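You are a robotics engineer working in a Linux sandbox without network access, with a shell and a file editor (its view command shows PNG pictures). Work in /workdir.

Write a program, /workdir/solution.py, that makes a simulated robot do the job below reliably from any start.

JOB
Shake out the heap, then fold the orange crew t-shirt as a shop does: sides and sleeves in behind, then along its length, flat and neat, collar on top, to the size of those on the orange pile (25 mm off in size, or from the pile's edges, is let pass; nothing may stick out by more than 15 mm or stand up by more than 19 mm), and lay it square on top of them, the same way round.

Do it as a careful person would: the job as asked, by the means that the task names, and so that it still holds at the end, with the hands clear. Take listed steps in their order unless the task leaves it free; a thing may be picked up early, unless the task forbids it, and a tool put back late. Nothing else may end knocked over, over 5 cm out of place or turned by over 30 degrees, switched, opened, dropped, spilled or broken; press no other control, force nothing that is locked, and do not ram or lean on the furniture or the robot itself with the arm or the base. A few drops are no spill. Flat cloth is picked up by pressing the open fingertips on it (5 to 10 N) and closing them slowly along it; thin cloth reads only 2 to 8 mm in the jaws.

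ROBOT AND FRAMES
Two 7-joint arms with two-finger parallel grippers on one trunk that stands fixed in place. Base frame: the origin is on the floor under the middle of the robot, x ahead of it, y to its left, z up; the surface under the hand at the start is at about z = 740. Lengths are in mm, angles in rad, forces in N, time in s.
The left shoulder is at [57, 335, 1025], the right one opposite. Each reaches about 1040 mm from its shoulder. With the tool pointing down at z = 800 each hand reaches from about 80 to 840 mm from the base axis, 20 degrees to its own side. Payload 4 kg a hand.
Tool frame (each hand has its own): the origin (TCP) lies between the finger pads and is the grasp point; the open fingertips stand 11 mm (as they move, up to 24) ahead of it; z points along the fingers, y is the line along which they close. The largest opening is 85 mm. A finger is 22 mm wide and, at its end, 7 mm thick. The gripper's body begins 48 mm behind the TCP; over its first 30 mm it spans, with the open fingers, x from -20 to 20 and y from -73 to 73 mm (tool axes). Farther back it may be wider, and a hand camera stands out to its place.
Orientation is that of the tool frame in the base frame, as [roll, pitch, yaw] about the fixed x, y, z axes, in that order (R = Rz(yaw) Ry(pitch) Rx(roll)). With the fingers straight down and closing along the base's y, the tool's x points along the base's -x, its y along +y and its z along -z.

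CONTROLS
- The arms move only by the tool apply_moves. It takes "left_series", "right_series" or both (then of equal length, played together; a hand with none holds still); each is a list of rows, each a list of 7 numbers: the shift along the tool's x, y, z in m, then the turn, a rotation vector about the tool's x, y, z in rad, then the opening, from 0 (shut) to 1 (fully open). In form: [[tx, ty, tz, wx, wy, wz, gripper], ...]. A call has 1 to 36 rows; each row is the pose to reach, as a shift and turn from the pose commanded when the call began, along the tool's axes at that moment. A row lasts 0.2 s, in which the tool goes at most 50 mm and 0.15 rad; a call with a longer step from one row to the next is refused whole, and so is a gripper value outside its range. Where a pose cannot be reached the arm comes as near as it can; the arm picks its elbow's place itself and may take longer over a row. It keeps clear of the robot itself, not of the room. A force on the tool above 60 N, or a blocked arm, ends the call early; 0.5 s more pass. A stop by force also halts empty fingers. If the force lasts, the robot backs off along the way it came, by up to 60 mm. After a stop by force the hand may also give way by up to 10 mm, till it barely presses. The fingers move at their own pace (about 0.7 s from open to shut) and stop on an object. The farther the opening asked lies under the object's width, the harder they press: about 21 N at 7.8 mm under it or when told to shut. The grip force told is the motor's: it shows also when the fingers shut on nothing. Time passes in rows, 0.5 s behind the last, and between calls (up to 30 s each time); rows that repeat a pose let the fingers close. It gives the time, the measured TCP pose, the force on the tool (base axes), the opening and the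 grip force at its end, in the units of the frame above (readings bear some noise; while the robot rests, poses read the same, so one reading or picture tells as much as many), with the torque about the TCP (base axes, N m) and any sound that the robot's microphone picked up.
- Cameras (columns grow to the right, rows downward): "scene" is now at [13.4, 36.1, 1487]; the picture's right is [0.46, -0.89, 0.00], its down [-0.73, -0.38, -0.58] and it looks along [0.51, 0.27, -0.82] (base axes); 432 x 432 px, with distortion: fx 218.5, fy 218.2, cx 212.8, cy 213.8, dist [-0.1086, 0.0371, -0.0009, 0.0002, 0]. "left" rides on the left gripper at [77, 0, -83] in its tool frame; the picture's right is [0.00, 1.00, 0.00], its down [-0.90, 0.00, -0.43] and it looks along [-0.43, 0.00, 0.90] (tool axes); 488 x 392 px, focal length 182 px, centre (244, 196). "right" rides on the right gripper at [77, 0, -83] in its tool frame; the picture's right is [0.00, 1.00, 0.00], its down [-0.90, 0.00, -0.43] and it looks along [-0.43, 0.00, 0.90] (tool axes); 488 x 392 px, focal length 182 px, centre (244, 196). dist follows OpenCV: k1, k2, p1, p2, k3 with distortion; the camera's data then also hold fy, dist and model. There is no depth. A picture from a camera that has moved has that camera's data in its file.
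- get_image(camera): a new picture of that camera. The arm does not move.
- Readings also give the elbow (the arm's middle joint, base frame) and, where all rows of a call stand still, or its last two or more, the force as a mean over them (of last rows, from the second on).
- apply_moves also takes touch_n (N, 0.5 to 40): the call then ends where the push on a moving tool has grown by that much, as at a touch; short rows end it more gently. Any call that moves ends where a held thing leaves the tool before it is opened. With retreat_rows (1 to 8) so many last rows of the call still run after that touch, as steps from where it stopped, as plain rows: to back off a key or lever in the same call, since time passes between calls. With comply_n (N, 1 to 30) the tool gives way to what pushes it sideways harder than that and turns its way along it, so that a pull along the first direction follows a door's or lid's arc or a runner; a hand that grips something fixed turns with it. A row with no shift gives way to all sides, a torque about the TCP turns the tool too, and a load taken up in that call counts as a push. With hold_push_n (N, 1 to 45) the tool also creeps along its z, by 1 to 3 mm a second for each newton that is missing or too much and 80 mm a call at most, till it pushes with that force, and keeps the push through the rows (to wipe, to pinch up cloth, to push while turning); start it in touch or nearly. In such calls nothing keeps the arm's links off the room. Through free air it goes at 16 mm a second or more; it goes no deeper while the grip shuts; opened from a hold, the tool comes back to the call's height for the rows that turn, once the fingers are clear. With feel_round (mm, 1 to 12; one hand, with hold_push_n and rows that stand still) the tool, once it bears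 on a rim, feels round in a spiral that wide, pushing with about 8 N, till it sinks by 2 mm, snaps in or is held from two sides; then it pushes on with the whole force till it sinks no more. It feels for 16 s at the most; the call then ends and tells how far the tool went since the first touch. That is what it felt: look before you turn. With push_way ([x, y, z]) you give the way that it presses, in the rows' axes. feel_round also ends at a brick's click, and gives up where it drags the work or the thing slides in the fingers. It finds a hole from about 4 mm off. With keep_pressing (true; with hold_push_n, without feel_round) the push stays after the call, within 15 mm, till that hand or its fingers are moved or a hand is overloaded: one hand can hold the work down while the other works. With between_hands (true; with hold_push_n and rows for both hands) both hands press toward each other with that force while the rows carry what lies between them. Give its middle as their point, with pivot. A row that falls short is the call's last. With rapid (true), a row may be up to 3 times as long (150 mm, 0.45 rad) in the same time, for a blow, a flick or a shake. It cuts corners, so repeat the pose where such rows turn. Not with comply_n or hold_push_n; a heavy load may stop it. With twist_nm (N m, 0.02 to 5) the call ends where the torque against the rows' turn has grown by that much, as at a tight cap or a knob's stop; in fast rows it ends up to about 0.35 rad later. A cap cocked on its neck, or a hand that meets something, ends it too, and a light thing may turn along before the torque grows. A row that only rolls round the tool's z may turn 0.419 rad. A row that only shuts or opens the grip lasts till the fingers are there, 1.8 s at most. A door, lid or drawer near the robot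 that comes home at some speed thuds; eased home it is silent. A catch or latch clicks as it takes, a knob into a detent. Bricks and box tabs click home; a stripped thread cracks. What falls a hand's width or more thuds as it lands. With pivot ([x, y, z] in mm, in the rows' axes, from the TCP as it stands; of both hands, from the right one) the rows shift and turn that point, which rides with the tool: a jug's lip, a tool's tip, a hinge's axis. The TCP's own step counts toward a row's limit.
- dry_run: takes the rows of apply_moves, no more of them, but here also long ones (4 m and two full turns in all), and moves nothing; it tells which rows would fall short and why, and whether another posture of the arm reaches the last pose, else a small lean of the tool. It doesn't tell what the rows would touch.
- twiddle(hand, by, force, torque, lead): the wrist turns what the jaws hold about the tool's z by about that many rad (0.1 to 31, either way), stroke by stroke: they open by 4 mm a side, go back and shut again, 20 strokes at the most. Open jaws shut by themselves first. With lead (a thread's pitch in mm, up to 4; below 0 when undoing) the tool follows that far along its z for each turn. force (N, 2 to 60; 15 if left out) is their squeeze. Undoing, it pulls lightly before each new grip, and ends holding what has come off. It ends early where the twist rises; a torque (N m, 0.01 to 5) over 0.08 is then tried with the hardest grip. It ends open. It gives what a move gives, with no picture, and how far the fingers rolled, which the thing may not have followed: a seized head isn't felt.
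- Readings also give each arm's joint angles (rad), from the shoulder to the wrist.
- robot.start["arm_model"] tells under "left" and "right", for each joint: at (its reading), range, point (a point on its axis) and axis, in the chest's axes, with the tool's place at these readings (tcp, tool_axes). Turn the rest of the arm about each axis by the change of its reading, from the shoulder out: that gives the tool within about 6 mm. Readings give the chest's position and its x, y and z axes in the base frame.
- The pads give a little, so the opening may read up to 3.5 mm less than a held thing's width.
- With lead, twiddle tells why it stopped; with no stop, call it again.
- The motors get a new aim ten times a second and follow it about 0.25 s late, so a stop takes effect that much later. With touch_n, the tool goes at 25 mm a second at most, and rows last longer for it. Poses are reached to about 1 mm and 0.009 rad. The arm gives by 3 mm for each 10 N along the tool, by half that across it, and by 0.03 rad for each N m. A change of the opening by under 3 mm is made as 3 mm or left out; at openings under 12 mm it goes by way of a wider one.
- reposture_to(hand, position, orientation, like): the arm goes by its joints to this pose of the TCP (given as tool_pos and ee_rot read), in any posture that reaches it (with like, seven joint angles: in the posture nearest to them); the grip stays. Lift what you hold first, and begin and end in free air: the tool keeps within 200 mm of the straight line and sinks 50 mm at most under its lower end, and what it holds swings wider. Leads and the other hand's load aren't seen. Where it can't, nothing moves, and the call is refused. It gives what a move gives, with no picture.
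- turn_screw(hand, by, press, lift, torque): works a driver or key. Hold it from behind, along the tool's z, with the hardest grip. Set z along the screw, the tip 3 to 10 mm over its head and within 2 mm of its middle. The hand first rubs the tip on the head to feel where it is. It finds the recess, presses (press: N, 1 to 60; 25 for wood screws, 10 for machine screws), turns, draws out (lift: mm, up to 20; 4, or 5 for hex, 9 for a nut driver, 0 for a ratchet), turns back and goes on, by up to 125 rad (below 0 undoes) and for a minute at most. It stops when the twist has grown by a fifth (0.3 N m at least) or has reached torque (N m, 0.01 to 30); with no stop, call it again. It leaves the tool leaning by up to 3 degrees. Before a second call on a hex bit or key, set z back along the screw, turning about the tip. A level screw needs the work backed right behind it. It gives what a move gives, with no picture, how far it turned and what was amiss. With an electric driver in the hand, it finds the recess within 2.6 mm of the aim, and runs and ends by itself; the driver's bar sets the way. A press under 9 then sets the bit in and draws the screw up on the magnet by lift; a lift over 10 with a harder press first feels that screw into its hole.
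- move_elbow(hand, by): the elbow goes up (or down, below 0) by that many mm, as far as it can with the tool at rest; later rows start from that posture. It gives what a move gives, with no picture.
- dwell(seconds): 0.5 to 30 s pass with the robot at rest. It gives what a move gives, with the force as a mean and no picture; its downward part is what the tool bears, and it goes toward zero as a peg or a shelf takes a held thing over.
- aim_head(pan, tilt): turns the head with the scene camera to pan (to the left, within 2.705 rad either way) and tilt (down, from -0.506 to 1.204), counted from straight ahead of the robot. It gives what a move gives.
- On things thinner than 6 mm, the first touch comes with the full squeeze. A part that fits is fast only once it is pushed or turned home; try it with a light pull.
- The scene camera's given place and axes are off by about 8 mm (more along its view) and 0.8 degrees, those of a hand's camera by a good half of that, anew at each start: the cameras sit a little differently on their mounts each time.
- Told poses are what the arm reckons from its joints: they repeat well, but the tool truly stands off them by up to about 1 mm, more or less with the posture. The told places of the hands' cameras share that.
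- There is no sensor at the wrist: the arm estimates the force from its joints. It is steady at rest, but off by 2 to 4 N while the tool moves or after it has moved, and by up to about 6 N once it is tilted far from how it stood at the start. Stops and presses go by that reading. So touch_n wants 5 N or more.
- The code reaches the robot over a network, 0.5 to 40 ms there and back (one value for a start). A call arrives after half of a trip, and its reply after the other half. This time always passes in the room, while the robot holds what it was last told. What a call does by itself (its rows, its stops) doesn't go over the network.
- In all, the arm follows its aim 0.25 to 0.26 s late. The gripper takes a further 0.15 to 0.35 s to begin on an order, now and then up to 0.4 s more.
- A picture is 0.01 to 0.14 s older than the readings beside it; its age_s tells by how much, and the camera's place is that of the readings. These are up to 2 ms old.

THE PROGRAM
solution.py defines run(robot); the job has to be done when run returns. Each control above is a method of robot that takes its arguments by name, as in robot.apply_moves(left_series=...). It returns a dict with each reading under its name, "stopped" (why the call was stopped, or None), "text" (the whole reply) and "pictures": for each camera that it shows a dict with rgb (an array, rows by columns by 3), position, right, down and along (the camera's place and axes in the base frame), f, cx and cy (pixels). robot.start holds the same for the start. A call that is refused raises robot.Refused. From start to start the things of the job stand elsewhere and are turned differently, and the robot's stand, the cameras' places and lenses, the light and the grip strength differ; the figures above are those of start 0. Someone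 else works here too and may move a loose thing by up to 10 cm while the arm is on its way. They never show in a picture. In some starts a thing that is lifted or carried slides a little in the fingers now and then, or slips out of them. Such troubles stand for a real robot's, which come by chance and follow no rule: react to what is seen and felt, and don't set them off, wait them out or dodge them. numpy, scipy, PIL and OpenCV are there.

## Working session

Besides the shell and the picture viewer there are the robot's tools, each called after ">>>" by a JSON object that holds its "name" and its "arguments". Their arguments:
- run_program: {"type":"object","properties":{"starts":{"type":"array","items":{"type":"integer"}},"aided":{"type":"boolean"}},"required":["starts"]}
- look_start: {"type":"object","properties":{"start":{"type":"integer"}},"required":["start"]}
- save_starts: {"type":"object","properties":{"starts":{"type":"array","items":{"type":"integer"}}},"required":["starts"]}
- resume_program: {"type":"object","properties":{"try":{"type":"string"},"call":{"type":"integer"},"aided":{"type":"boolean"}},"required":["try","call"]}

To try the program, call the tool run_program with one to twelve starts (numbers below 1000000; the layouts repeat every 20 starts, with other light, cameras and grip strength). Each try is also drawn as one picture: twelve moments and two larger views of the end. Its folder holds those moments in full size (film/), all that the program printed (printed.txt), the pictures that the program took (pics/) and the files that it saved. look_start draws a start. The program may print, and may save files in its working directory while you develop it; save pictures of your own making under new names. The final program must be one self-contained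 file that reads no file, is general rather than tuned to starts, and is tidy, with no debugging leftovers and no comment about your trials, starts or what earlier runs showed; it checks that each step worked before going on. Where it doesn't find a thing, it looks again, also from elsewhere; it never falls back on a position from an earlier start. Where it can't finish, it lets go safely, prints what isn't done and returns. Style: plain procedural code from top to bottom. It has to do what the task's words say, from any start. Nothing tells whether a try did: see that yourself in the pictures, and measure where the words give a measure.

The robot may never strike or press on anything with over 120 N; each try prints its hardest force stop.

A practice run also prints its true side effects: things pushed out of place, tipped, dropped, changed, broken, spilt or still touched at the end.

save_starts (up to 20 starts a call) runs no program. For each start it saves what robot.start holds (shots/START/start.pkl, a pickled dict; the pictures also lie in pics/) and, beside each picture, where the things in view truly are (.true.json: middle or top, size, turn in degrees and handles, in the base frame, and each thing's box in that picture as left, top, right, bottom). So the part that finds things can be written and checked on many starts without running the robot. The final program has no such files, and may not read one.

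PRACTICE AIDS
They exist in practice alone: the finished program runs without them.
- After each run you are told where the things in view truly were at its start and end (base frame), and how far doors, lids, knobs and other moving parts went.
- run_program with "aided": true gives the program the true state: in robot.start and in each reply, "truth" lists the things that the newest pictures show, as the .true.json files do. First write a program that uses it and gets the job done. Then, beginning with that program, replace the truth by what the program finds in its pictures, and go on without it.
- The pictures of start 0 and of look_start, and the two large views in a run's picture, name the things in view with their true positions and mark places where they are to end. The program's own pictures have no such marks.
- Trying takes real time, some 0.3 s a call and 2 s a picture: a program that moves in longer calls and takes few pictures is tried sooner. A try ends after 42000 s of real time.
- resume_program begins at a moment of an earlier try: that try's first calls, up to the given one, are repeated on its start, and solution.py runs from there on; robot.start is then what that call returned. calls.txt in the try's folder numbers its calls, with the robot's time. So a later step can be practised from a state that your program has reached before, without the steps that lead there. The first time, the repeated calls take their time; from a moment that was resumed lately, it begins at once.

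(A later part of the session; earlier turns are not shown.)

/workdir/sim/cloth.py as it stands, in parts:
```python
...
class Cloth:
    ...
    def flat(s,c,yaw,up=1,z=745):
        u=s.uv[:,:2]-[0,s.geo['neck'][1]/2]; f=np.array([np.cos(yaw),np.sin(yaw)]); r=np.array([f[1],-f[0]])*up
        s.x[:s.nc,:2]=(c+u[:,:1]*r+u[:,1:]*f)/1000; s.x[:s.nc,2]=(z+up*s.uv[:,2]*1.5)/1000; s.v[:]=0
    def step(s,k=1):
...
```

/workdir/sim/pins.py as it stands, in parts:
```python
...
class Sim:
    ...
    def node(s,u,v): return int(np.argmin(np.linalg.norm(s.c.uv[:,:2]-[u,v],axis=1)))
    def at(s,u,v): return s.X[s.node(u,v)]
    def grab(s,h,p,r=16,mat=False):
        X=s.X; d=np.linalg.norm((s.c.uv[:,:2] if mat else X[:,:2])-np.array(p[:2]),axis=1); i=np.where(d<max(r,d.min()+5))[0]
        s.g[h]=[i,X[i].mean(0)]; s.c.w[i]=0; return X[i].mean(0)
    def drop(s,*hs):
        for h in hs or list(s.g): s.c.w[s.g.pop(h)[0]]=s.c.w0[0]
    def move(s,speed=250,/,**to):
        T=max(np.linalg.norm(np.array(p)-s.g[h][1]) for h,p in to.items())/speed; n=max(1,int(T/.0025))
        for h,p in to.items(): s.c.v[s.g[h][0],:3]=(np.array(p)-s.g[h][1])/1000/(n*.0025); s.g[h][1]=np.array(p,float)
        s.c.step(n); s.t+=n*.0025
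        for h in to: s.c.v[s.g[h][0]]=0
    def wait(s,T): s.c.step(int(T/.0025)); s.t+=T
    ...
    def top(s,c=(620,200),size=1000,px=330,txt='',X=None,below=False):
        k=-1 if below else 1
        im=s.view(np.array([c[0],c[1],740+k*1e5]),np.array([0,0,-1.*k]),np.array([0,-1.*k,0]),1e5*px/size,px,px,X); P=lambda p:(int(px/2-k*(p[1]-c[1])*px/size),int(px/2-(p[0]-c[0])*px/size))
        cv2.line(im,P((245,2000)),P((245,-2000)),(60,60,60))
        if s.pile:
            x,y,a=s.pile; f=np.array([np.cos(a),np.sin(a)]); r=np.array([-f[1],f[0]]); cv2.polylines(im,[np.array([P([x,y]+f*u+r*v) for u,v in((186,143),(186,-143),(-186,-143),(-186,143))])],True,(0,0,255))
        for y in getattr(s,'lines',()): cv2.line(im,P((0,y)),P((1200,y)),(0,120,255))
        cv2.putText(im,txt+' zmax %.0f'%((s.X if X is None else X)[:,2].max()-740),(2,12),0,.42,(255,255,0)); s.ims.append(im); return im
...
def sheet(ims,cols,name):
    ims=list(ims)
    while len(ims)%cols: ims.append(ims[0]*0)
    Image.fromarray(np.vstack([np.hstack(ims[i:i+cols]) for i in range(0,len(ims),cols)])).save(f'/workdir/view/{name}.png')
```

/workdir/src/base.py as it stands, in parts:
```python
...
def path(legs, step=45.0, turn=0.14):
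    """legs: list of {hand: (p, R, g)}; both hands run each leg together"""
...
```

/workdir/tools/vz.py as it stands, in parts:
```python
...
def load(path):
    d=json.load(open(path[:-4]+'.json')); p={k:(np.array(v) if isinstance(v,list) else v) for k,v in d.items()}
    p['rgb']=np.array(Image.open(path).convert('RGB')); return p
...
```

View /workdir/view/a.png

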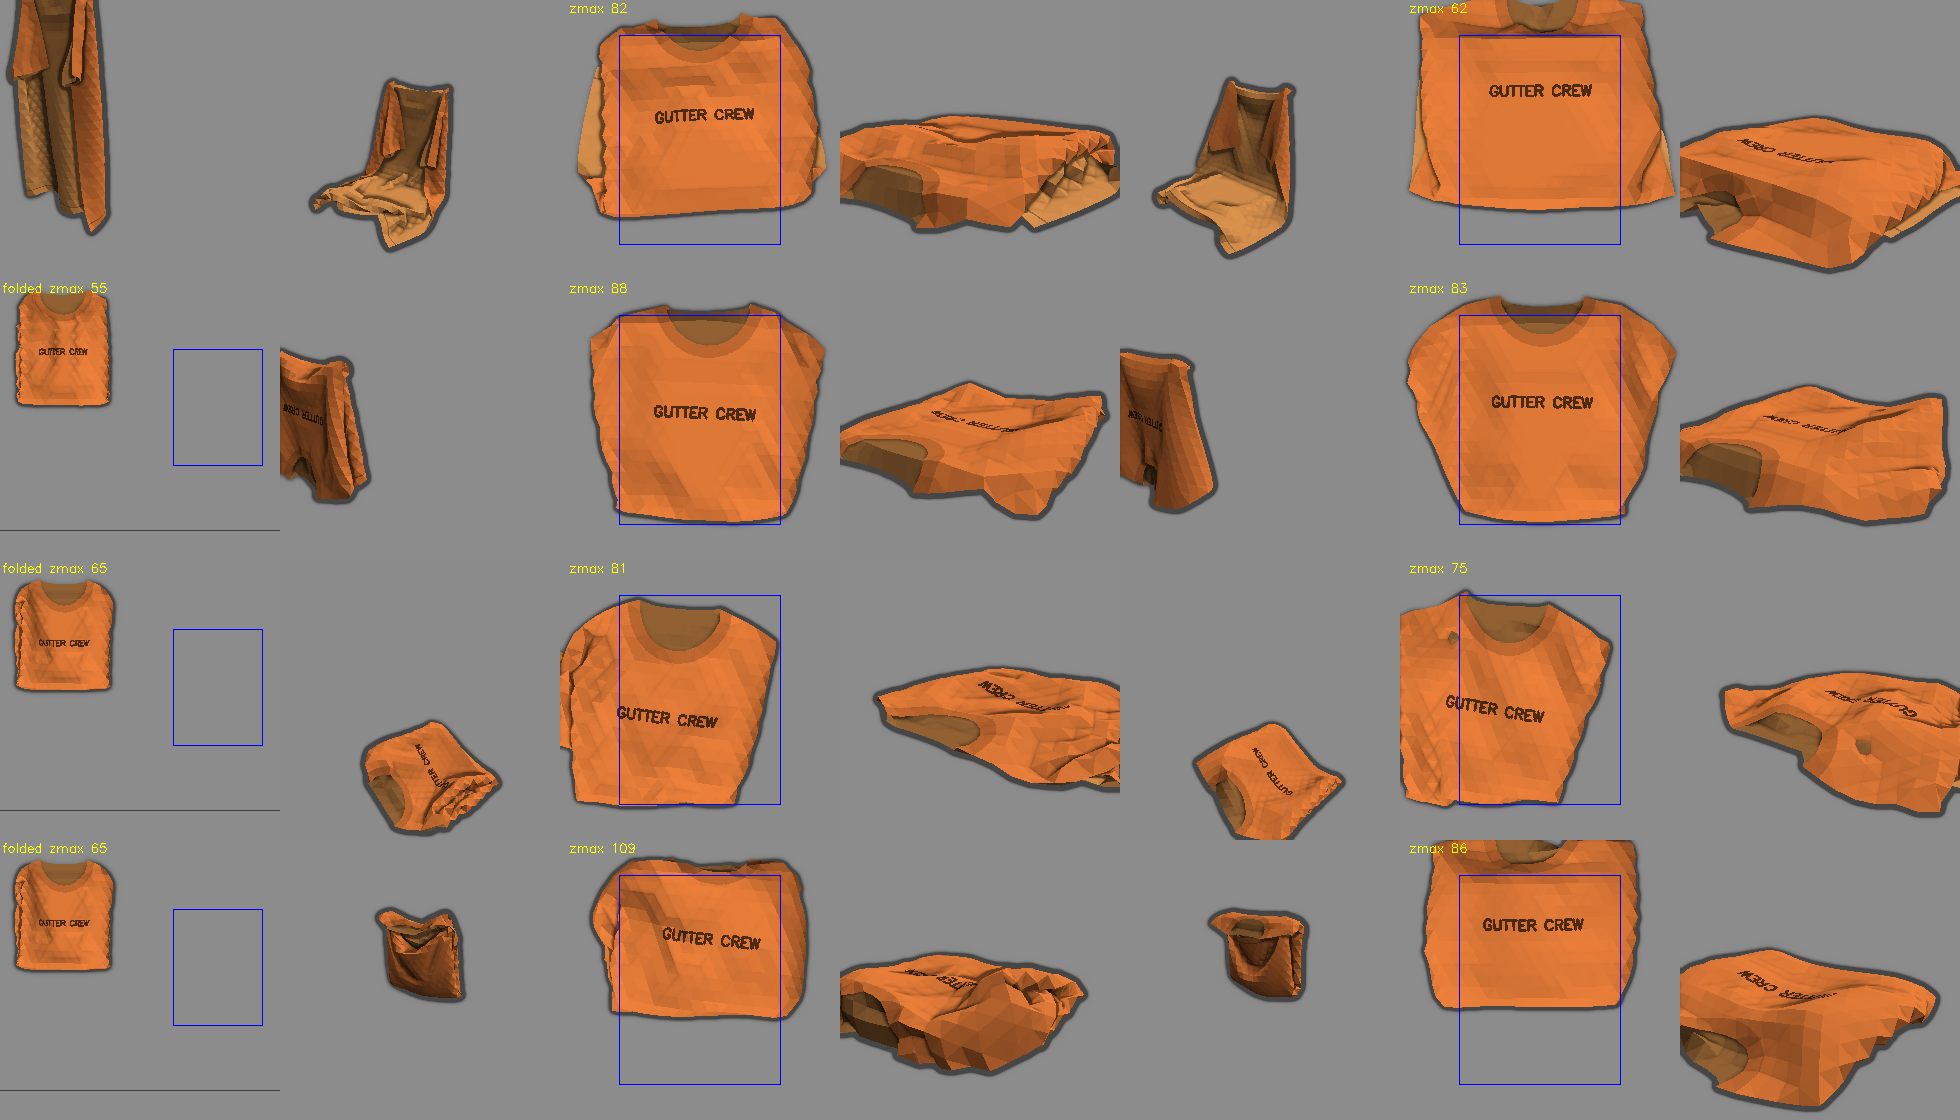

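```bash
cd /workdir; mkdir -p data; cat > sim/gen.py <<'E'
import sys,os,pickle; sys.path.insert(0,'/workdir/sim')
from pins import *
from scipy.sparse.csgraph import dijkstra
from scipy.sparse import csr_matrix
def mask(s,X=None,res=3.):
    X=s.X if X is None else X; m=np.zeros((400,500),np.uint8)
    for t in np.round((X[s.c.tr][:,:,1::-1]-[-500,0])/res*8).astype(np.int32): cv2.fillConvexPoly(m,t,1,8,3)
    return m
def contour(s):
    c=max(cv2.findContours(mask(s),0,1)[0],key=len)[:,0,::-1]*3.+[0,-500]; return c
def tip(c,d,inset=18):
    t=c[np.argmax(c@d)]; near=c[np.linalg.norm(c-t,axis=1)<50]; u=t-near.mean(0); u=u/np.linalg.norm(u)+d; return t-u/np.linalg.norm(u)*inset
def geod(s):
    c=s.c; U=c.uv; a,b=s.g['l'][0],s.g['r'][0]; return max(100,np.linalg.norm(U[a][:,None,:2]-U[b][None,:,:2],axis=2).min()+15)
def shake(s,n=2):
    for _ in range(n):
        for d in(-100,100): s.move(450,**{h:g[1]+[0,0,d] for h,g in s.g.items()})
def hang_trail(s,h):
    sg=1 if h=='l' else -1; y=300-sg*180
    s.move(450,**{h:(520,y,1540)}); shake(s); s.wait(.6); L=1540-s.X[:,2].min()
    s.move(400,**{h:(520,y,740+L-20)}); s.move(300,**{h:(520,y+sg*100,740+L-50)}); s.move(350,**{h:(520,y+sg*400,max(900,740+L-330))}); s.wait(.2)
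    X=s.X; return tip(contour(s),np.array([0,-sg]))
def lay(s,rng):
    L=geod(s)*rng.uniform(.9,.98); s.move(400,**{h:g[1]+[0,0,100] for h,g in s.g.items()}); s.move(400,l=(450,380+L/2,1420),r=(450,380-L/2,1420)); shake(s); s.wait(.3)
    D=1420-s.X[:,2].min(); two=lambda v,x,z:s.move(v,l=(x,380+L/2,z),r=(x,380-L/2,z))
    two(350,270,740+D+10); two(300,370,740+D-40); two(350,min(880,370+D-40),800); G=np.array([s.g['l'][1],s.g['r'][1]]); U=[s.c.uv[s.g[h][0],:2].mean(0).round() for h in 'lr']; s.drop(); s.wait(.6); return G,U
def heap(s,rng):
    c=s.c; c.flat(np.array([600,330]),rng.uniform(0,6.3),z=1450); i=rng.integers(c.nc); c.x[:c.nc,:2]+=[.46,.25]-c.x[i,:2]; c.w[i]=0; c.par[5]=4; c.step(500); c.par[5]=c.P['damp']
    for k in range(75): c.v[i]=[.2*np.cos(k/5),.2*np.sin(k/5),-.35,0]; c.step(10)
    c.w[i]=c.w0[i]; c.step(250)
if __name__=='__main__':
  for seed in range(int(sys.argv[1]),int(sys.argv[2])):
    rng=np.random.default_rng(seed); s=Sim(B=float(np.exp(rng.uniform(np.log(4e-6),np.log(1.5e-5)))),mu_t=rng.uniform(.4,.7)); heap(s,rng); out=[]
    c=contour(s); a=rng.uniform(0,6.3); s.grab('l',tip(c,np.array([np.cos(a),np.sin(a)]),25),20)
    if seed%2:
        t=hang_trail(s,'l'); s.grab('r',t,20); s.drop('l'); t=hang_trail(s,'r'); s.grab('l',t,20)
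    else: t=hang_trail(s,'l'); s.grab('r',t,20)
    for k in range(3):
        G,U=lay(s,rng); out.append(dict(X=s.X.astype(np.float32),G=G,U=U,t=s.t))
        if k==2: break
        c=contour(s); F=tip(c,np.array([-1.,0])); j=int(np.argmax(np.linalg.norm(G[:,:2]-F,axis=1))); H=tip(c,(G[j,:2]-F)/np.linalg.norm(G[j,:2]-F))
        if seed%4<2: s.grab('lr'[j],H,20); s.grab('rl'[j],F,20)
        else: h='rl'[j]; s.grab(h,F,20); t=hang_trail(s,h); s.grab('lr'[j],t,20)
    pickle.dump(out,open(f'/workdir/data/u{seed}.pkl','wb'))
E
export OMP_NUM_THREADS=1 OPENBLAS_NUM_THREADS=1; (python3 sim/gen.py 0 24 >/tmp/g0.log 2>&1 &) ; (python3 sim/gen.py 24 48 >/tmp/g1.log 2>&1 &); for k in 100 101 102 104 105 106 107 109 110 111; do echo == $k; grep -E "^  (low|pinched)" runs/005_start$k/printed.txt | sed 's/ q\[[^]]*\]//g; s/\.[0-9]\+\([],]\)/\1/g' | cut -c1-130; done
```

```text
== 100
  low t=24.0 | l [539, 409, 926] F[0, -0, -1] w6.4 | r [606, 156, 764] F[0, -0, 0] w60.1
  pinched t=32.3 | l [539, 409, 926] F[0, -0, -1] w6.4 | r [607, 159, 767] F[-0, -0, 7] w6.4
  low t=49.5 | l [519, 273, 766] F[-1, 0, 0] w60.7 | r [657, -11, 1138] F[0, 0, 0] w4.8
  pinched t=53.3 | l [521, 274, 768] F[0, 0, 6] w7.9 | r [656, -11, 1138] F[0, 0, 0] w4.8
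  low t=67.7 | l [383, 311, 763] F[0, 0, 1] w60.7 | r [516, -33, 867] F[2, -1, -2] w4.8
  pinched t=71.6 | l [383, 311, 766] F[-0, 0, 7] w4.4 | r [515, -34, 867] F[1, -1, -1] w4.8
== 101
  low t=23.8 | l [539, 409, 942] F[0, 0, -1] w10.8 | r [613, 144, 765] F[0, 0, -0] w60.1
  pinched t=32.1 | l [539, 409, 942] F[1, 0, -0] w10.8 | r [613, 148, 765] F[-1, 0, 7] w6.4
  low t=48.8 | l [534, 338, 765] F[1, -0, -0] w60.1 | r [655, -9, 1111] F[0, 0, -0] w4.4
  pinched t=51.7 | l [538, 338, 765] F[3, 1, 7] w7.7 | r [654, -9, 1112] F[0, 1, -0] w4.4
  low t=68.7 | l [544, 408, 1120] F[1, 1, -1] w6.4 | r [550, 104, 764] F[-0, -0, 0] w59.6
  pinched t=72.8 | l [544, 408, 1120] F[1, 1, -0] w6.4 | r [553, 106, 766] F[-1, -0, 6] w4.4
  low t=89.8 | l [742, 598, 869] F[1, 0, -1] w6.4 | r [397, 288, 765] F[0, -0, 0] w60.5
  pinched t=97.9 | l [742, 598, 869] F[0, 0, -1] w6.4 | r [397, 291, 767] F[0, 0, 6] w5.9
== 102
  low t=25.8 | l [540, 408, 938] F[2, -0, -2] w7.1 | r [543, 193, 763] F[1, 1, 4] w59.2
  pinched t=28.5 | l [541, 408, 938] F[0, -0, -3] w7.1 | r [543, 193, 769] F[-0, 1, 5] w9.7
  low t=45.7 | l [528, 305, 761] F[1, -0, 3] w60.1 | r [655, -11, 1074] F[-1, 1, -2] w9.2
  pinched t=48.5 | l [530, 305, 767] F[0, 1, 8] w6.3 | r [655, -11, 1074] F[-1, 0, -2] w9.2
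  low t=68.0 | l [483, 581, 869] F[-1, 0, -0] w6.1 | r [359, 435, 885] F[-1, 2, -0] w60.1
  pinched t=69.9 | l [483, 581, 869] F[-1, 0, -0] w6.1 | r [359, 435, 886] F[-1, 1, -0] w0.0
== 104
  low t=23.2 | l [539, 409, 881] F[-1, 0, -3] w10.1 | r [579, 162, 768] F[-1, -0, 0] w60.5
  pinched t=27.6 | l [539, 409, 881] F[-1, 0, -3] w10.1 | r [580, 164, 770] F[-2, -0, 6] w7.7
  low t=43.8 | l [591, 272, 765] F[0, -1, -1] w59.8 | r [658, -9, 1095] F[-1, 0, -1] w7.3
  pinched t=48.0 | l [594, 273, 768] F[1, 1, 7] w10.1 | r [658, -9, 1095] F[-1, 0, -1] w7.3
  low t=64.4 | l [567, 590, 869] F[-1, 1, -1] w9.4 | r [353, 351, 766] F[-1, 0, 0] w59.8
  pinched t=72.3 | l [567, 590, 869] F[-1, 1, -2] w9.4 | r [356, 350, 766] F[-2, -2, 6] w3.8
== 105
  low t=23.2 | l [539, 409, 870] F[3, -1, -2] w6.8 | r [555, 105, 761] F[0, 0, 5] w60.5
  pinched t=26.1 | l [539, 409, 870] F[2, -1, -1] w6.8 | r [555, 106, 766] F[0, -0, 5] w4.3
  low t=42.8 | l [526, 321, 761] F[1, 0, 2] w60.5 | r [656, -12, 1218] F[1, 0, -0] w4.0
  pinched t=45.2 | l [526, 322, 766] F[1, 0, 4] w4.0 | r [656, -12, 1218] F[0, 1, -0] w4.0
  low t=61.9 | l [539, 409, 1253] F[2, -0, -0] w4.0 | r [555, 60, 761] F[-0, 0, 2] w60.1
  pinched t=64.2 | l [539, 409, 1253] F[0, 0, -2] w4.0 | r [556, 61, 766] F[-0, 0, 5] w4.7
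  low t=84.1 | l [651, 657, 870] F[2, -0, -1] w4.0 | r [349, 354, 865] F[1, 0, -0] w60.5
  pinched t=86.5 | l [651, 657, 870] F[2, -0, -1] w4.0 | r [349, 353, 867] F[1, 0, -0] w0.0
== 106
  low t=7.4 | l [549, 213, 770] F[-2, 0, 5] w50.2 | r [480, -199, 1200] F[2, -0, 1] w85.1
  pinched t=10.7 | l [549, 213, 767] F[-1, -0, 6] w6.1 | r [480, -199, 1200] F[1, -0, 0] w85.1
== 107
  low t=7.1 | l [550, 213, 770] F[-1, 1, 4] w49.9 | r [480, -200, 1200] F[-2, 1, 0] w85.0
  pinched t=11.0 | l [550, 213, 766] F[0, -0, 6] w5.5 | r [479, -200, 1200] F[-2, 1, 0] w85.0
  low t=31.0 | l [359, 217, 960] F[-0, -1, -0] w4.7 | r [520, 140, 898] F[-0, -1, -0] w58.9
  pinched t=32.5 | l [359, 216, 959] F[-0, 0, -1] w4.7 | r [523, 140, 894] F[-0, -0, -1] w49.5
== 109
  low t=7.6 | l [549, 214, 770] F[1, 1, 6] w50.7 | r [479, -200, 1200] F[1, -0, -1] w85.2
  pinched t=11.9 | l [549, 213, 767] F[-0, 0, 6] w6.0 | r [479, -200, 1200] F[1, -0, -1] w85.2
== 110
  low t=7.1 | l [549, 213, 770] F[-0, 0, 7] w50.8 | r [480, -199, 1200] F[0, 0, -0] w85.3
  pinched t=10.6 | l [549, 213, 768] F[0, -0, 7] w5.7 | r [479, -200, 1200] F[0, 0, -0] w85.3
== 111
  low t=7.6 | l [550, 213, 767] F[-1, -0, 8] w51.2 | r [479, -200, 1200] F[-0, -0, -1] w85.2
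  pinched t=9.9 | l [550, 213, 767] F[1, 0, 6] w6.5 | r [479, -200, 1200] F[-0, -0, -0] w85.2
```

```bash
cd /workdir; sleep 420; ls data | wc -l; cat /tmp/g0.log /tmp/g1.log; cat > /tmp/v.py <<'E'
import sys,pickle,glob; sys.path.insert(0,'/workdir/sim')
from pins import *
s=Sim()
for k in list(range(8))+list(range(24,32)):
    f=f'/workdir/data/u{k}.pkl'
    if os.path.exists(f):
        for d in pickle.load(open(f,'rb')): s.top(c=(600,380),size=900,px=200,X=d['X'].astype(float),txt=f"{k} {d['U'][0].astype(int)}{d['U'][1].astype(int)}        ")
sheet(s.ims,9,'a')
E
python3 /tmp/v.py
```

```text
15
```

View /workdir/view/a.png

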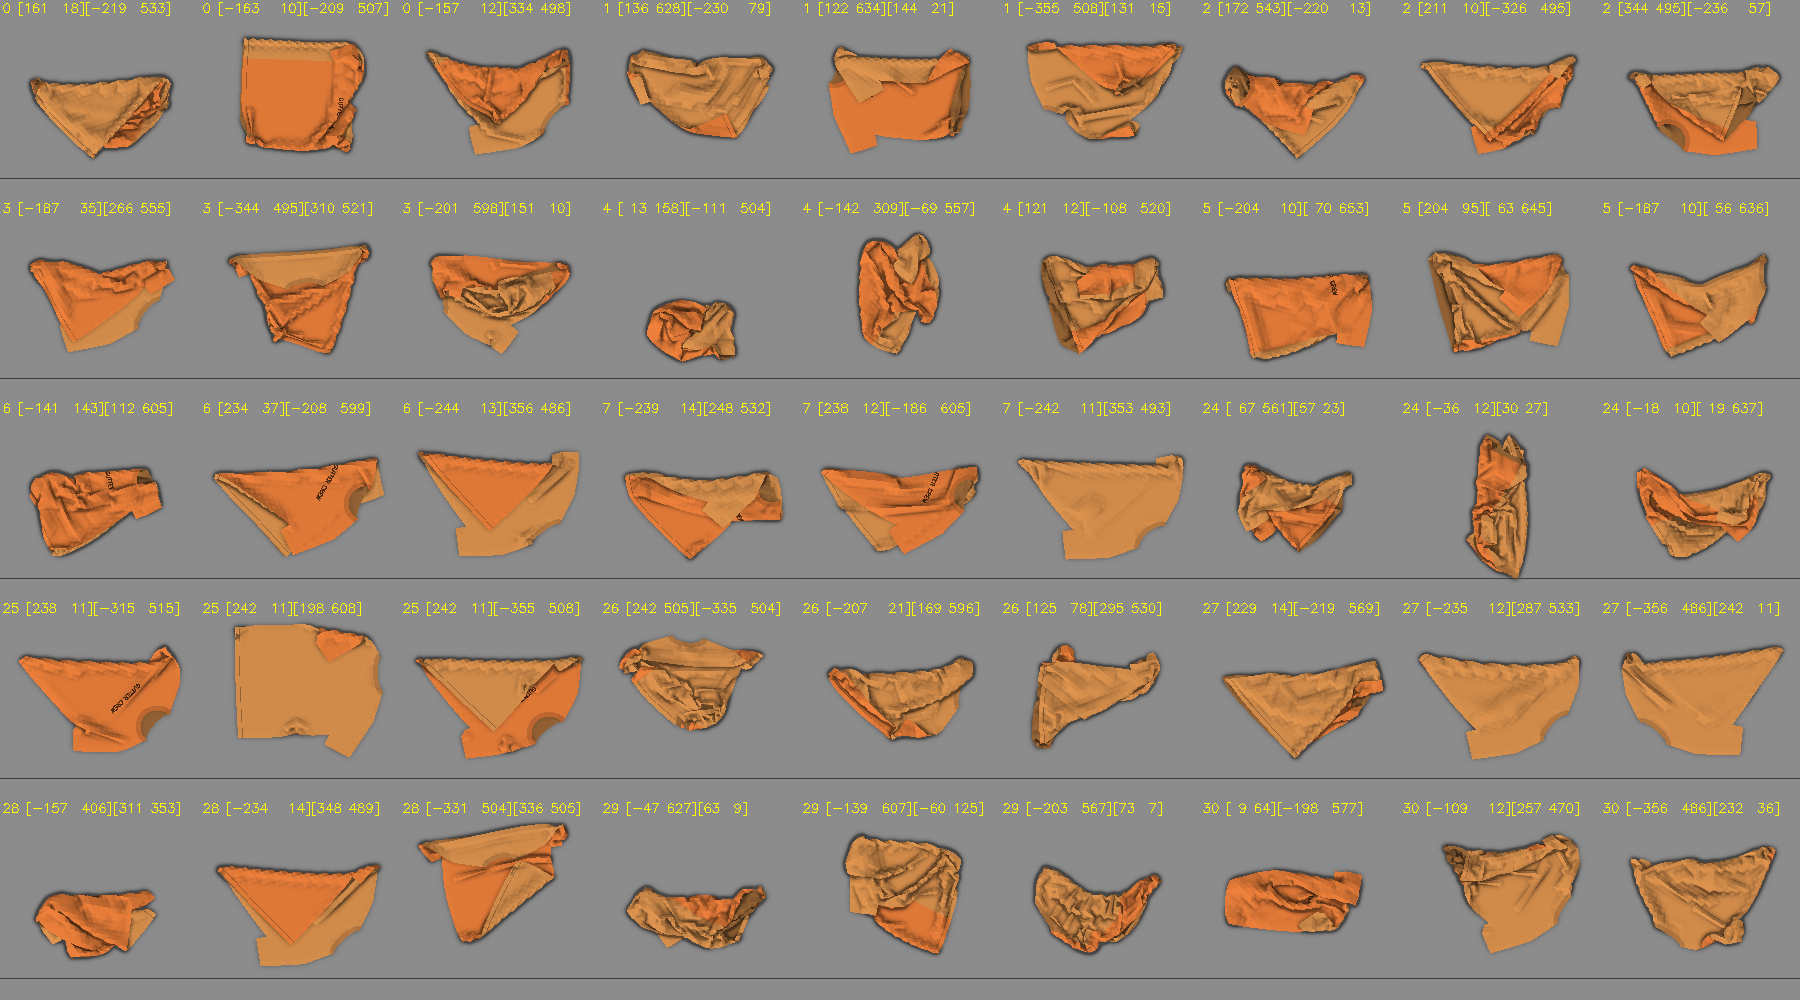

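```bash
cd /workdir; cat > src/fit.py <<'E'

# The pattern of a crew t-shirt lying flat: half of its outline, as (across, up from the hem).
HALF_PATTERN = np.array([(0, 650), (25, 652), (50, 659), (75, 672), (210, 620), (365, 500),
                         (298, 392), (255, 415), (255, 0), (0, 0)], float)
PATTERN = np.vstack([HALF_PATTERN[::-1], HALF_PATTERN[1:-1] * [-1, 1]])


def resample(polygon, step, smooth):
    """Evenly spaced points round a closed polygon, and their outward normals."""
    closed = np.vstack([polygon, polygon[:1]]).astype(float)
    along = np.r_[0, np.cumsum(np.linalg.norm(np.diff(closed, axis=0), axis=1))]
    marks = np.linspace(0, along[-1], max(int(along[-1] / step), 8), endpoint=False)
    points = np.stack([np.interp(marks, along, closed[:, k]) for k in (0, 1)], 1)
    tangent = gaussian_filter1d(points, smooth / step, axis=0, order=1, mode="wrap")
    sense = np.sign(cv2.contourArea(points.astype(np.float32), True))
    normals = sense * tangent[:, ::-1] * [1, -1]
    return points, normals / (np.linalg.norm(normals, axis=1, keepdims=True) + 1e-9)


EDGE, EDGE_NORMALS = resample(PATTERN, 10, 7)


def turned(points, angle):
    c, s = np.cos(angle), np.sin(angle)
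    return np.asarray(points, float) @ np.array([[c, s], [-s, c]])


def placed(fit, points):
    return turned(points, fit["angle"]) + fit["origin"]


def unplaced(fit, points):
    return turned(np.asarray(points, float) - fit["origin"], -fit["angle"])


def settle(fit, rim, normals, tree, edge, edge_normals):
    """Slide and turn a model's edge onto the rim; notes how well each of its points is met."""
    for width in (22, 16, 12, 10, 8, 8, 8):
        points, facing = placed(fit, edge), turned(edge_normals, fit["angle"])
        far, i = tree.query(np.hstack([points, 22 * facing]))
        fit["met"] = np.exp(-0.5 * (far / (width + 2)) ** 2)
        weight = fit["met"] + 1e-6
        middle = weight @ points / weight.sum()
        arm = points - middle
        rows = np.c_[normals[i], (arm[:, 0] * normals[i, 1] - arm[:, 1] * normals[i, 0]) / 200]
        gap = ((rim[i] - points) * normals[i]).sum(1)
        step = np.linalg.solve(rows.T @ (rows * weight[:, None]) + 0.3 * np.eye(3), rows.T @ (gap * weight))
        fit["origin"] = turned(fit["origin"] - middle, step[2] / 200) + middle + step[:2]
        fit["angle"] += step[2] / 200
    return fit


def fit_pattern(outline, lettering):
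    """The pose of the pattern that explains most of the outline of a partly open shirt."""
    rim, normals = resample(outline, 4, 7)
    tree = cKDTree(np.hstack([rim, 22 * normals]))
    guesses = []
    for angle in np.arange(0, 2 * np.pi, 0.07):
        i, j = np.nonzero(turned(EDGE_NORMALS, angle) @ normals[::2].T > 0.94)
        cells = np.round((rim[::2][j] - turned(EDGE - [0, 450], angle)[i]) / 12).astype(int)
        low = cells.min(0)
        votes = np.zeros(cells.max(0) - low + 1, np.float32)
        np.add.at(votes, tuple((cells - low).T), EDGE_WEIGHT[i])
        votes = cv2.GaussianBlur(votes, (0, 0), 0.9)
        best = np.unravel_index(votes.argmax(), votes.shape)
        guesses.append((votes.max(), angle, (best + low) * 12.0 - turned([0, 450], angle)))
    inner = filling(outline, 15)
    fits = []
    for _, angle, origin in sorted(guesses, key=lambda g: -g[0])[:36]:
        fit = settle({"angle": angle, "origin": origin}, rim, normals, tree, EDGE, EDGE_NORMALS)
        fit["spill"] = np.mean(depth_in(PATTERN, unplaced(fit, inner)) < -15)
        ink = unplaced(fit, lettering)
        fit["ink"] = np.sum((np.abs(ink[:, 0]) < 115) & (np.abs(ink[:, 1] - 457) < 45)) * CELL ** 2
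        fit["score"] = 10 * fit["met"] @ EDGE_WEIGHT - 2500 * fit["spill"] + min(fit["ink"] / 8, 150)
        fits.append(fit)
    return max(fits, key=lambda f: f["score"])


EDGE_WEIGHT = np.where(EDGE[:, 1] < 380, 0.55, np.where(np.abs(EDGE[:, 0]) < 90, 2.0, 1.2))


def depth_in(polygon, points):
    """How far each point lies inside the polygon; below zero outside."""
    polygon = np.asarray(polygon, np.float32)
    return np.array([cv2.pointPolygonTest(polygon, (float(x), float(y)), True) for x, y in points])


def filling(outline, step):
    low = outline.min(0)
    mask = np.zeros(((outline.max(0) - low) / step).astype(int) + 2, np.uint8)
    cv2.fillPoly(mask, [np.round((outline - low) / step).astype(np.int32)[:, ::-1]], 1)
    return np.argwhere(mask) * step + low


def share_met(fit, part):
    return float(fit["met"][part].mean())


NECK = (np.abs(EDGE[:, 0]) < 85) & (EDGE[:, 1] > 600)
SHOULDERS = [(EDGE[:, 0] * s > 85) & (EDGE[:, 0] * s < 200) & (EDGE[:, 1] > 600) for s in (-1, 1)]
SLEEVES = [(EDGE[:, 0] * s > 200) & (EDGE[:, 1] > 380) for s in (-1, 1)]
SIDES = [(EDGE[:, 0] * s > 240) & (EDGE[:, 1] < 380) for s in (-1, 1)]
HEM = (EDGE[:, 1] < 5) & (np.abs(EDGE[:, 0]) < 240)
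E
cat > /tmp/f1.py <<'E'
import sys,pickle,glob,time; sys.path.insert(0,'/workdir/sim')
from pins import *
import gen
from scipy.ndimage import gaussian_filter1d
from scipy.spatial import cKDTree
CELL=3.
exec(open('/workdir/src/fit.py').read())
s=Sim(); rows=[]
for f in sorted(glob.glob('/workdir/data/u*.pkl')):
    for r,d in enumerate(pickle.load(open(f,'rb'))):
        X=d['X'].astype(float); c=max(cv2.findContours(gen.mask(s,X),0,1)[0],key=len)[:,0,::-1]*3.+[0,-500]
        t=time.time(); F=fit_pattern(c,np.zeros((0,2))); t=time.time()-t
        P=placed(F,[(-170,635),(170,635)]); T=X[[s.node(-170,635),s.node(170,635)],:2]
        err=min(np.linalg.norm(P-T,axis=1).max(),np.linalg.norm(P[::-1]-T,axis=1).max())
        sh=[share_met(F,p) for p in (NECK,*SHOULDERS,*SLEEVES)]
        rows.append((F['score'],f[15:-4],r,err,sh,F['spill'],cv2.contourArea(c.astype(np.float32))/cv2.contourArea(PATTERN.astype(np.float32)),X,F))
rows.sort(key=lambda r:-r[0]); print(t,len(rows))
for r in rows[:63]:
    print('%4.0f %s %d err %4.0f'%r[:4],np.round(r[4],2),'spill %.2f area %.2f'%r[5:7])
    im=s.top(c=(600,380),size=1000,px=200,X=r[7],txt='%.0f e%.0f            '%(r[0],r[3])); 
    for p,m in zip(placed(r[8],EDGE),r[8]['met']): cv2.circle(im,(int(100-(p[1]-380)/5),int(100-(p[0]-600)/5)),0,(0,255,0) if m>.5 else (0,0,255))
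sheet(s.ims,9,'a')
E
python3 /tmp/f1.py
```

```text
0.3359668254852295 66
1538 25 1 err   18 [0.77 0.53 0.83 0.   0.93] spill 0.00 area 0.90
1457 31 1 err    8 [0.96 0.95 0.93 0.93 0.63] spill 0.00 area 0.64
1454 10 1 err   10 [0.94 0.97 0.99 0.42 0.93] spill 0.00 area 0.63
1424 7 2 err   16 [0.93 0.98 0.97 0.31 0.95] spill 0.00 area 0.63
1406 6 2 err   10 [0.88 0.97 0.95 0.44 0.95] spill 0.00 area 0.63
1335 25 2 err   13 [0.86 0.95 0.87 0.35 0.83] spill 0.00 area 0.63
1332 28 1 err    7 [0.88 0.94 0.97 0.31 0.97] spill 0.00 area 0.60
1308 27 1 err   10 [0.94 0.97 0.96 0.19 0.97] spill 0.00 area 0.59
1287 9 0 err    6 [0.93 0.99 0.89 0.98 0.12] spill 0.00 area 0.59
1275 27 2 err    9 [0.92 0.97 0.89 0.97 0.16] spill 0.00 area 0.64
1222 34 0 err   13 [0.85 0.89 0.69 0.98 0.11] spill 0.00 area 0.63
 999 1 1 err  130 [0.79 0.94 0.14 0.91 0.  ] spill 0.00 area 0.65
 993 3 2 err   28 [0.76 0.97 0.32 0.94 0.  ] spill 0.00 area 0.48
 991 3 0 err    7 [0.94 0.54 0.96 0.06 0.79] spill 0.01 area 0.47
 984 25 0 err   14 [0.91 0.6  0.77 0.05 0.52] spill 0.00 area 0.59
 970 32 2 err  135 [0.44 0.92 0.   0.91 0.14] spill 0.00 area 0.58
 907 30 1 err   28 [0.72 0.07 0.96 0.02 0.9 ] spill 0.00 area 0.56
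 900 0 2 err   44 [0.87 0.31 0.71 0.   0.84] spill 0.00 area 0.50
 899 31 2 err  127 [0.42 0.   0.98 0.07 0.92] spill 0.01 area 0.55
 880 5 1 err  248 [0.38 0.   0.89 0.   0.91] spill 0.00 area 0.61
 880 8 2 err   19 [0.83 0.84 0.57 0.57 0.06] spill 0.00 area 0.53
 873 2 2 err   90 [0.67 0.98 0.   0.97 0.  ] spill 0.02 area 0.50
 847 8 0 err    8 [0.95 0.45 0.98 0.08 0.69] spill 0.05 area 0.46
 759 33 1 err  380 [0.56 0.67 0.55 0.15 0.63] spill 0.01 area 0.62
 732 32 1 err  436 [0.68 0.78 0.31 0.31 0.37] spill 0.01 area 0.62
 730 0 0 err  297 [0.75 0.93 0.12 0.46 0.03] spill 0.00 area 0.42
 722 1 2 err   99 [0.51 0.69 0.67 0.1  0.34] spill 0.00 area 0.61
 711 7 1 err  302 [0.64 0.89 0.26 0.38 0.03] spill 0.00 area 0.50
 701 5 0 err  336 [0.04 0.   0.68 0.   0.93] spill 0.00 area 0.54
 696 2 1 err   60 [0.87 0.61 0.6  0.21 0.08] spill 0.02 area 0.47
 678 26 0 err   15 [0.93 0.96 0.96 0.23 0.03] spill 0.03 area 0.46
 661 32 0 err   42 [0.94 0.63 0.87 0.04 0.29] spill 0.04 area 0.44
 642 29 1 err  363 [0.11 0.86 0.69 0.73 0.14] spill 0.03 area 0.56
 633 26 1 err  390 [0.23 0.88 0.95 0.02 0.56] spill 0.02 area 0.41
 611 30 2 err   52 [0.67 0.1  0.67 0.   0.51] spill 0.00 area 0.53
 601 0 1 err  489 [0.67 0.77 0.37 0.11 0.06] spill 0.01 area 0.71
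 598 1 0 err  244 [0.63 0.8  0.44 0.51 0.12] spill 0.05 area 0.50
 588 29 2 err  365 [0.68 0.73 0.03 0.47 0.  ] spill 0.00 area 0.34
 585 8 1 err  402 [0.59 0.4  0.79 0.07 0.17] spill 0.03 area 0.65
 580 29 0 err  430 [0.65 0.82 0.48 0.11 0.27] spill 0.02 area 0.32
 573 24 2 err  527 [0.7  0.92 0.52 0.2  0.  ] spill 0.01 area 0.40
 567 4 1 err  357 [0.33 0.93 0.   0.57 0.  ] spill 0.00 area 0.41
 559 10 2 err   11 [0.38 0.66 0.98 0.   0.73] spill 0.08 area 0.55
 547 34 2 err   81 [0.44 0.56 0.8  0.11 0.33] spill 0.02 area 0.32
 546 5 2 err  438 [0.67 0.95 0.45 0.35 0.01] spill 0.03 area 0.45
 540 6 1 err   54 [0.5  0.03 0.94 0.11 0.57] spill 0.07 area 0.55
 530 4 0 err  171 [0.82 0.87 0.38 0.08 0.  ] spill 0.00 area 0.25
 524 26 2 err  430 [0.73 0.74 0.43 0.08 0.16] spill 0.02 area 0.38
 522 33 0 err  468 [0.62 0.47 0.67 0.07 0.14] spill 0.00 area 0.36
 506 24 0 err  431 [0.74 0.16 0.93 0.   0.32] spill 0.04 area 0.35
 504 10 0 err  478 [0.18 0.86 0.   0.69 0.  ] spill 0.02 area 0.45
 501 2 0 err  561 [0.5  0.04 0.6  0.   0.48] spill 0.03 area 0.37
 497 3 1 err  383 [0.01 0.44 0.33 0.75 0.03] spill 0.01 area 0.51
 491 4 2 err  439 [0.66 0.6  0.6  0.16 0.  ] spill 0.00 area 0.45
 488 6 0 err  549 [0.3  0.47 0.   0.6  0.  ] spill 0.00 area 0.42
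 485 28 0 err  103 [0.57 0.15 0.02 0.54 0.  ] spill 0.01 area 0.33
 484 7 0 err  390 [0.   0.   0.   0.   0.51] spill 0.00 area 0.48
 466 30 0 err  433 [0.56 0.4  0.53 0.27 0.11] spill 0.02 area 0.40
 464 33 2 err  437 [0.66 0.2  0.52 0.07 0.18] spill 0.01 area 0.34
 457 28 2 err  401 [0.57 0.75 0.47 0.06 0.08] spill 0.05 area 0.57
 449 27 0 err  240 [0.46 0.74 0.12 0.08 0.11] spill 0.03 area 0.48
 434 24 1 err  452 [0.54 0.01 0.06 0.21 0.53] spill 0.06 area 0.37
 410 9 1 err  388 [0.45 0.94 0.   0.17 0.  ] spill 0.00 area 0.27
```

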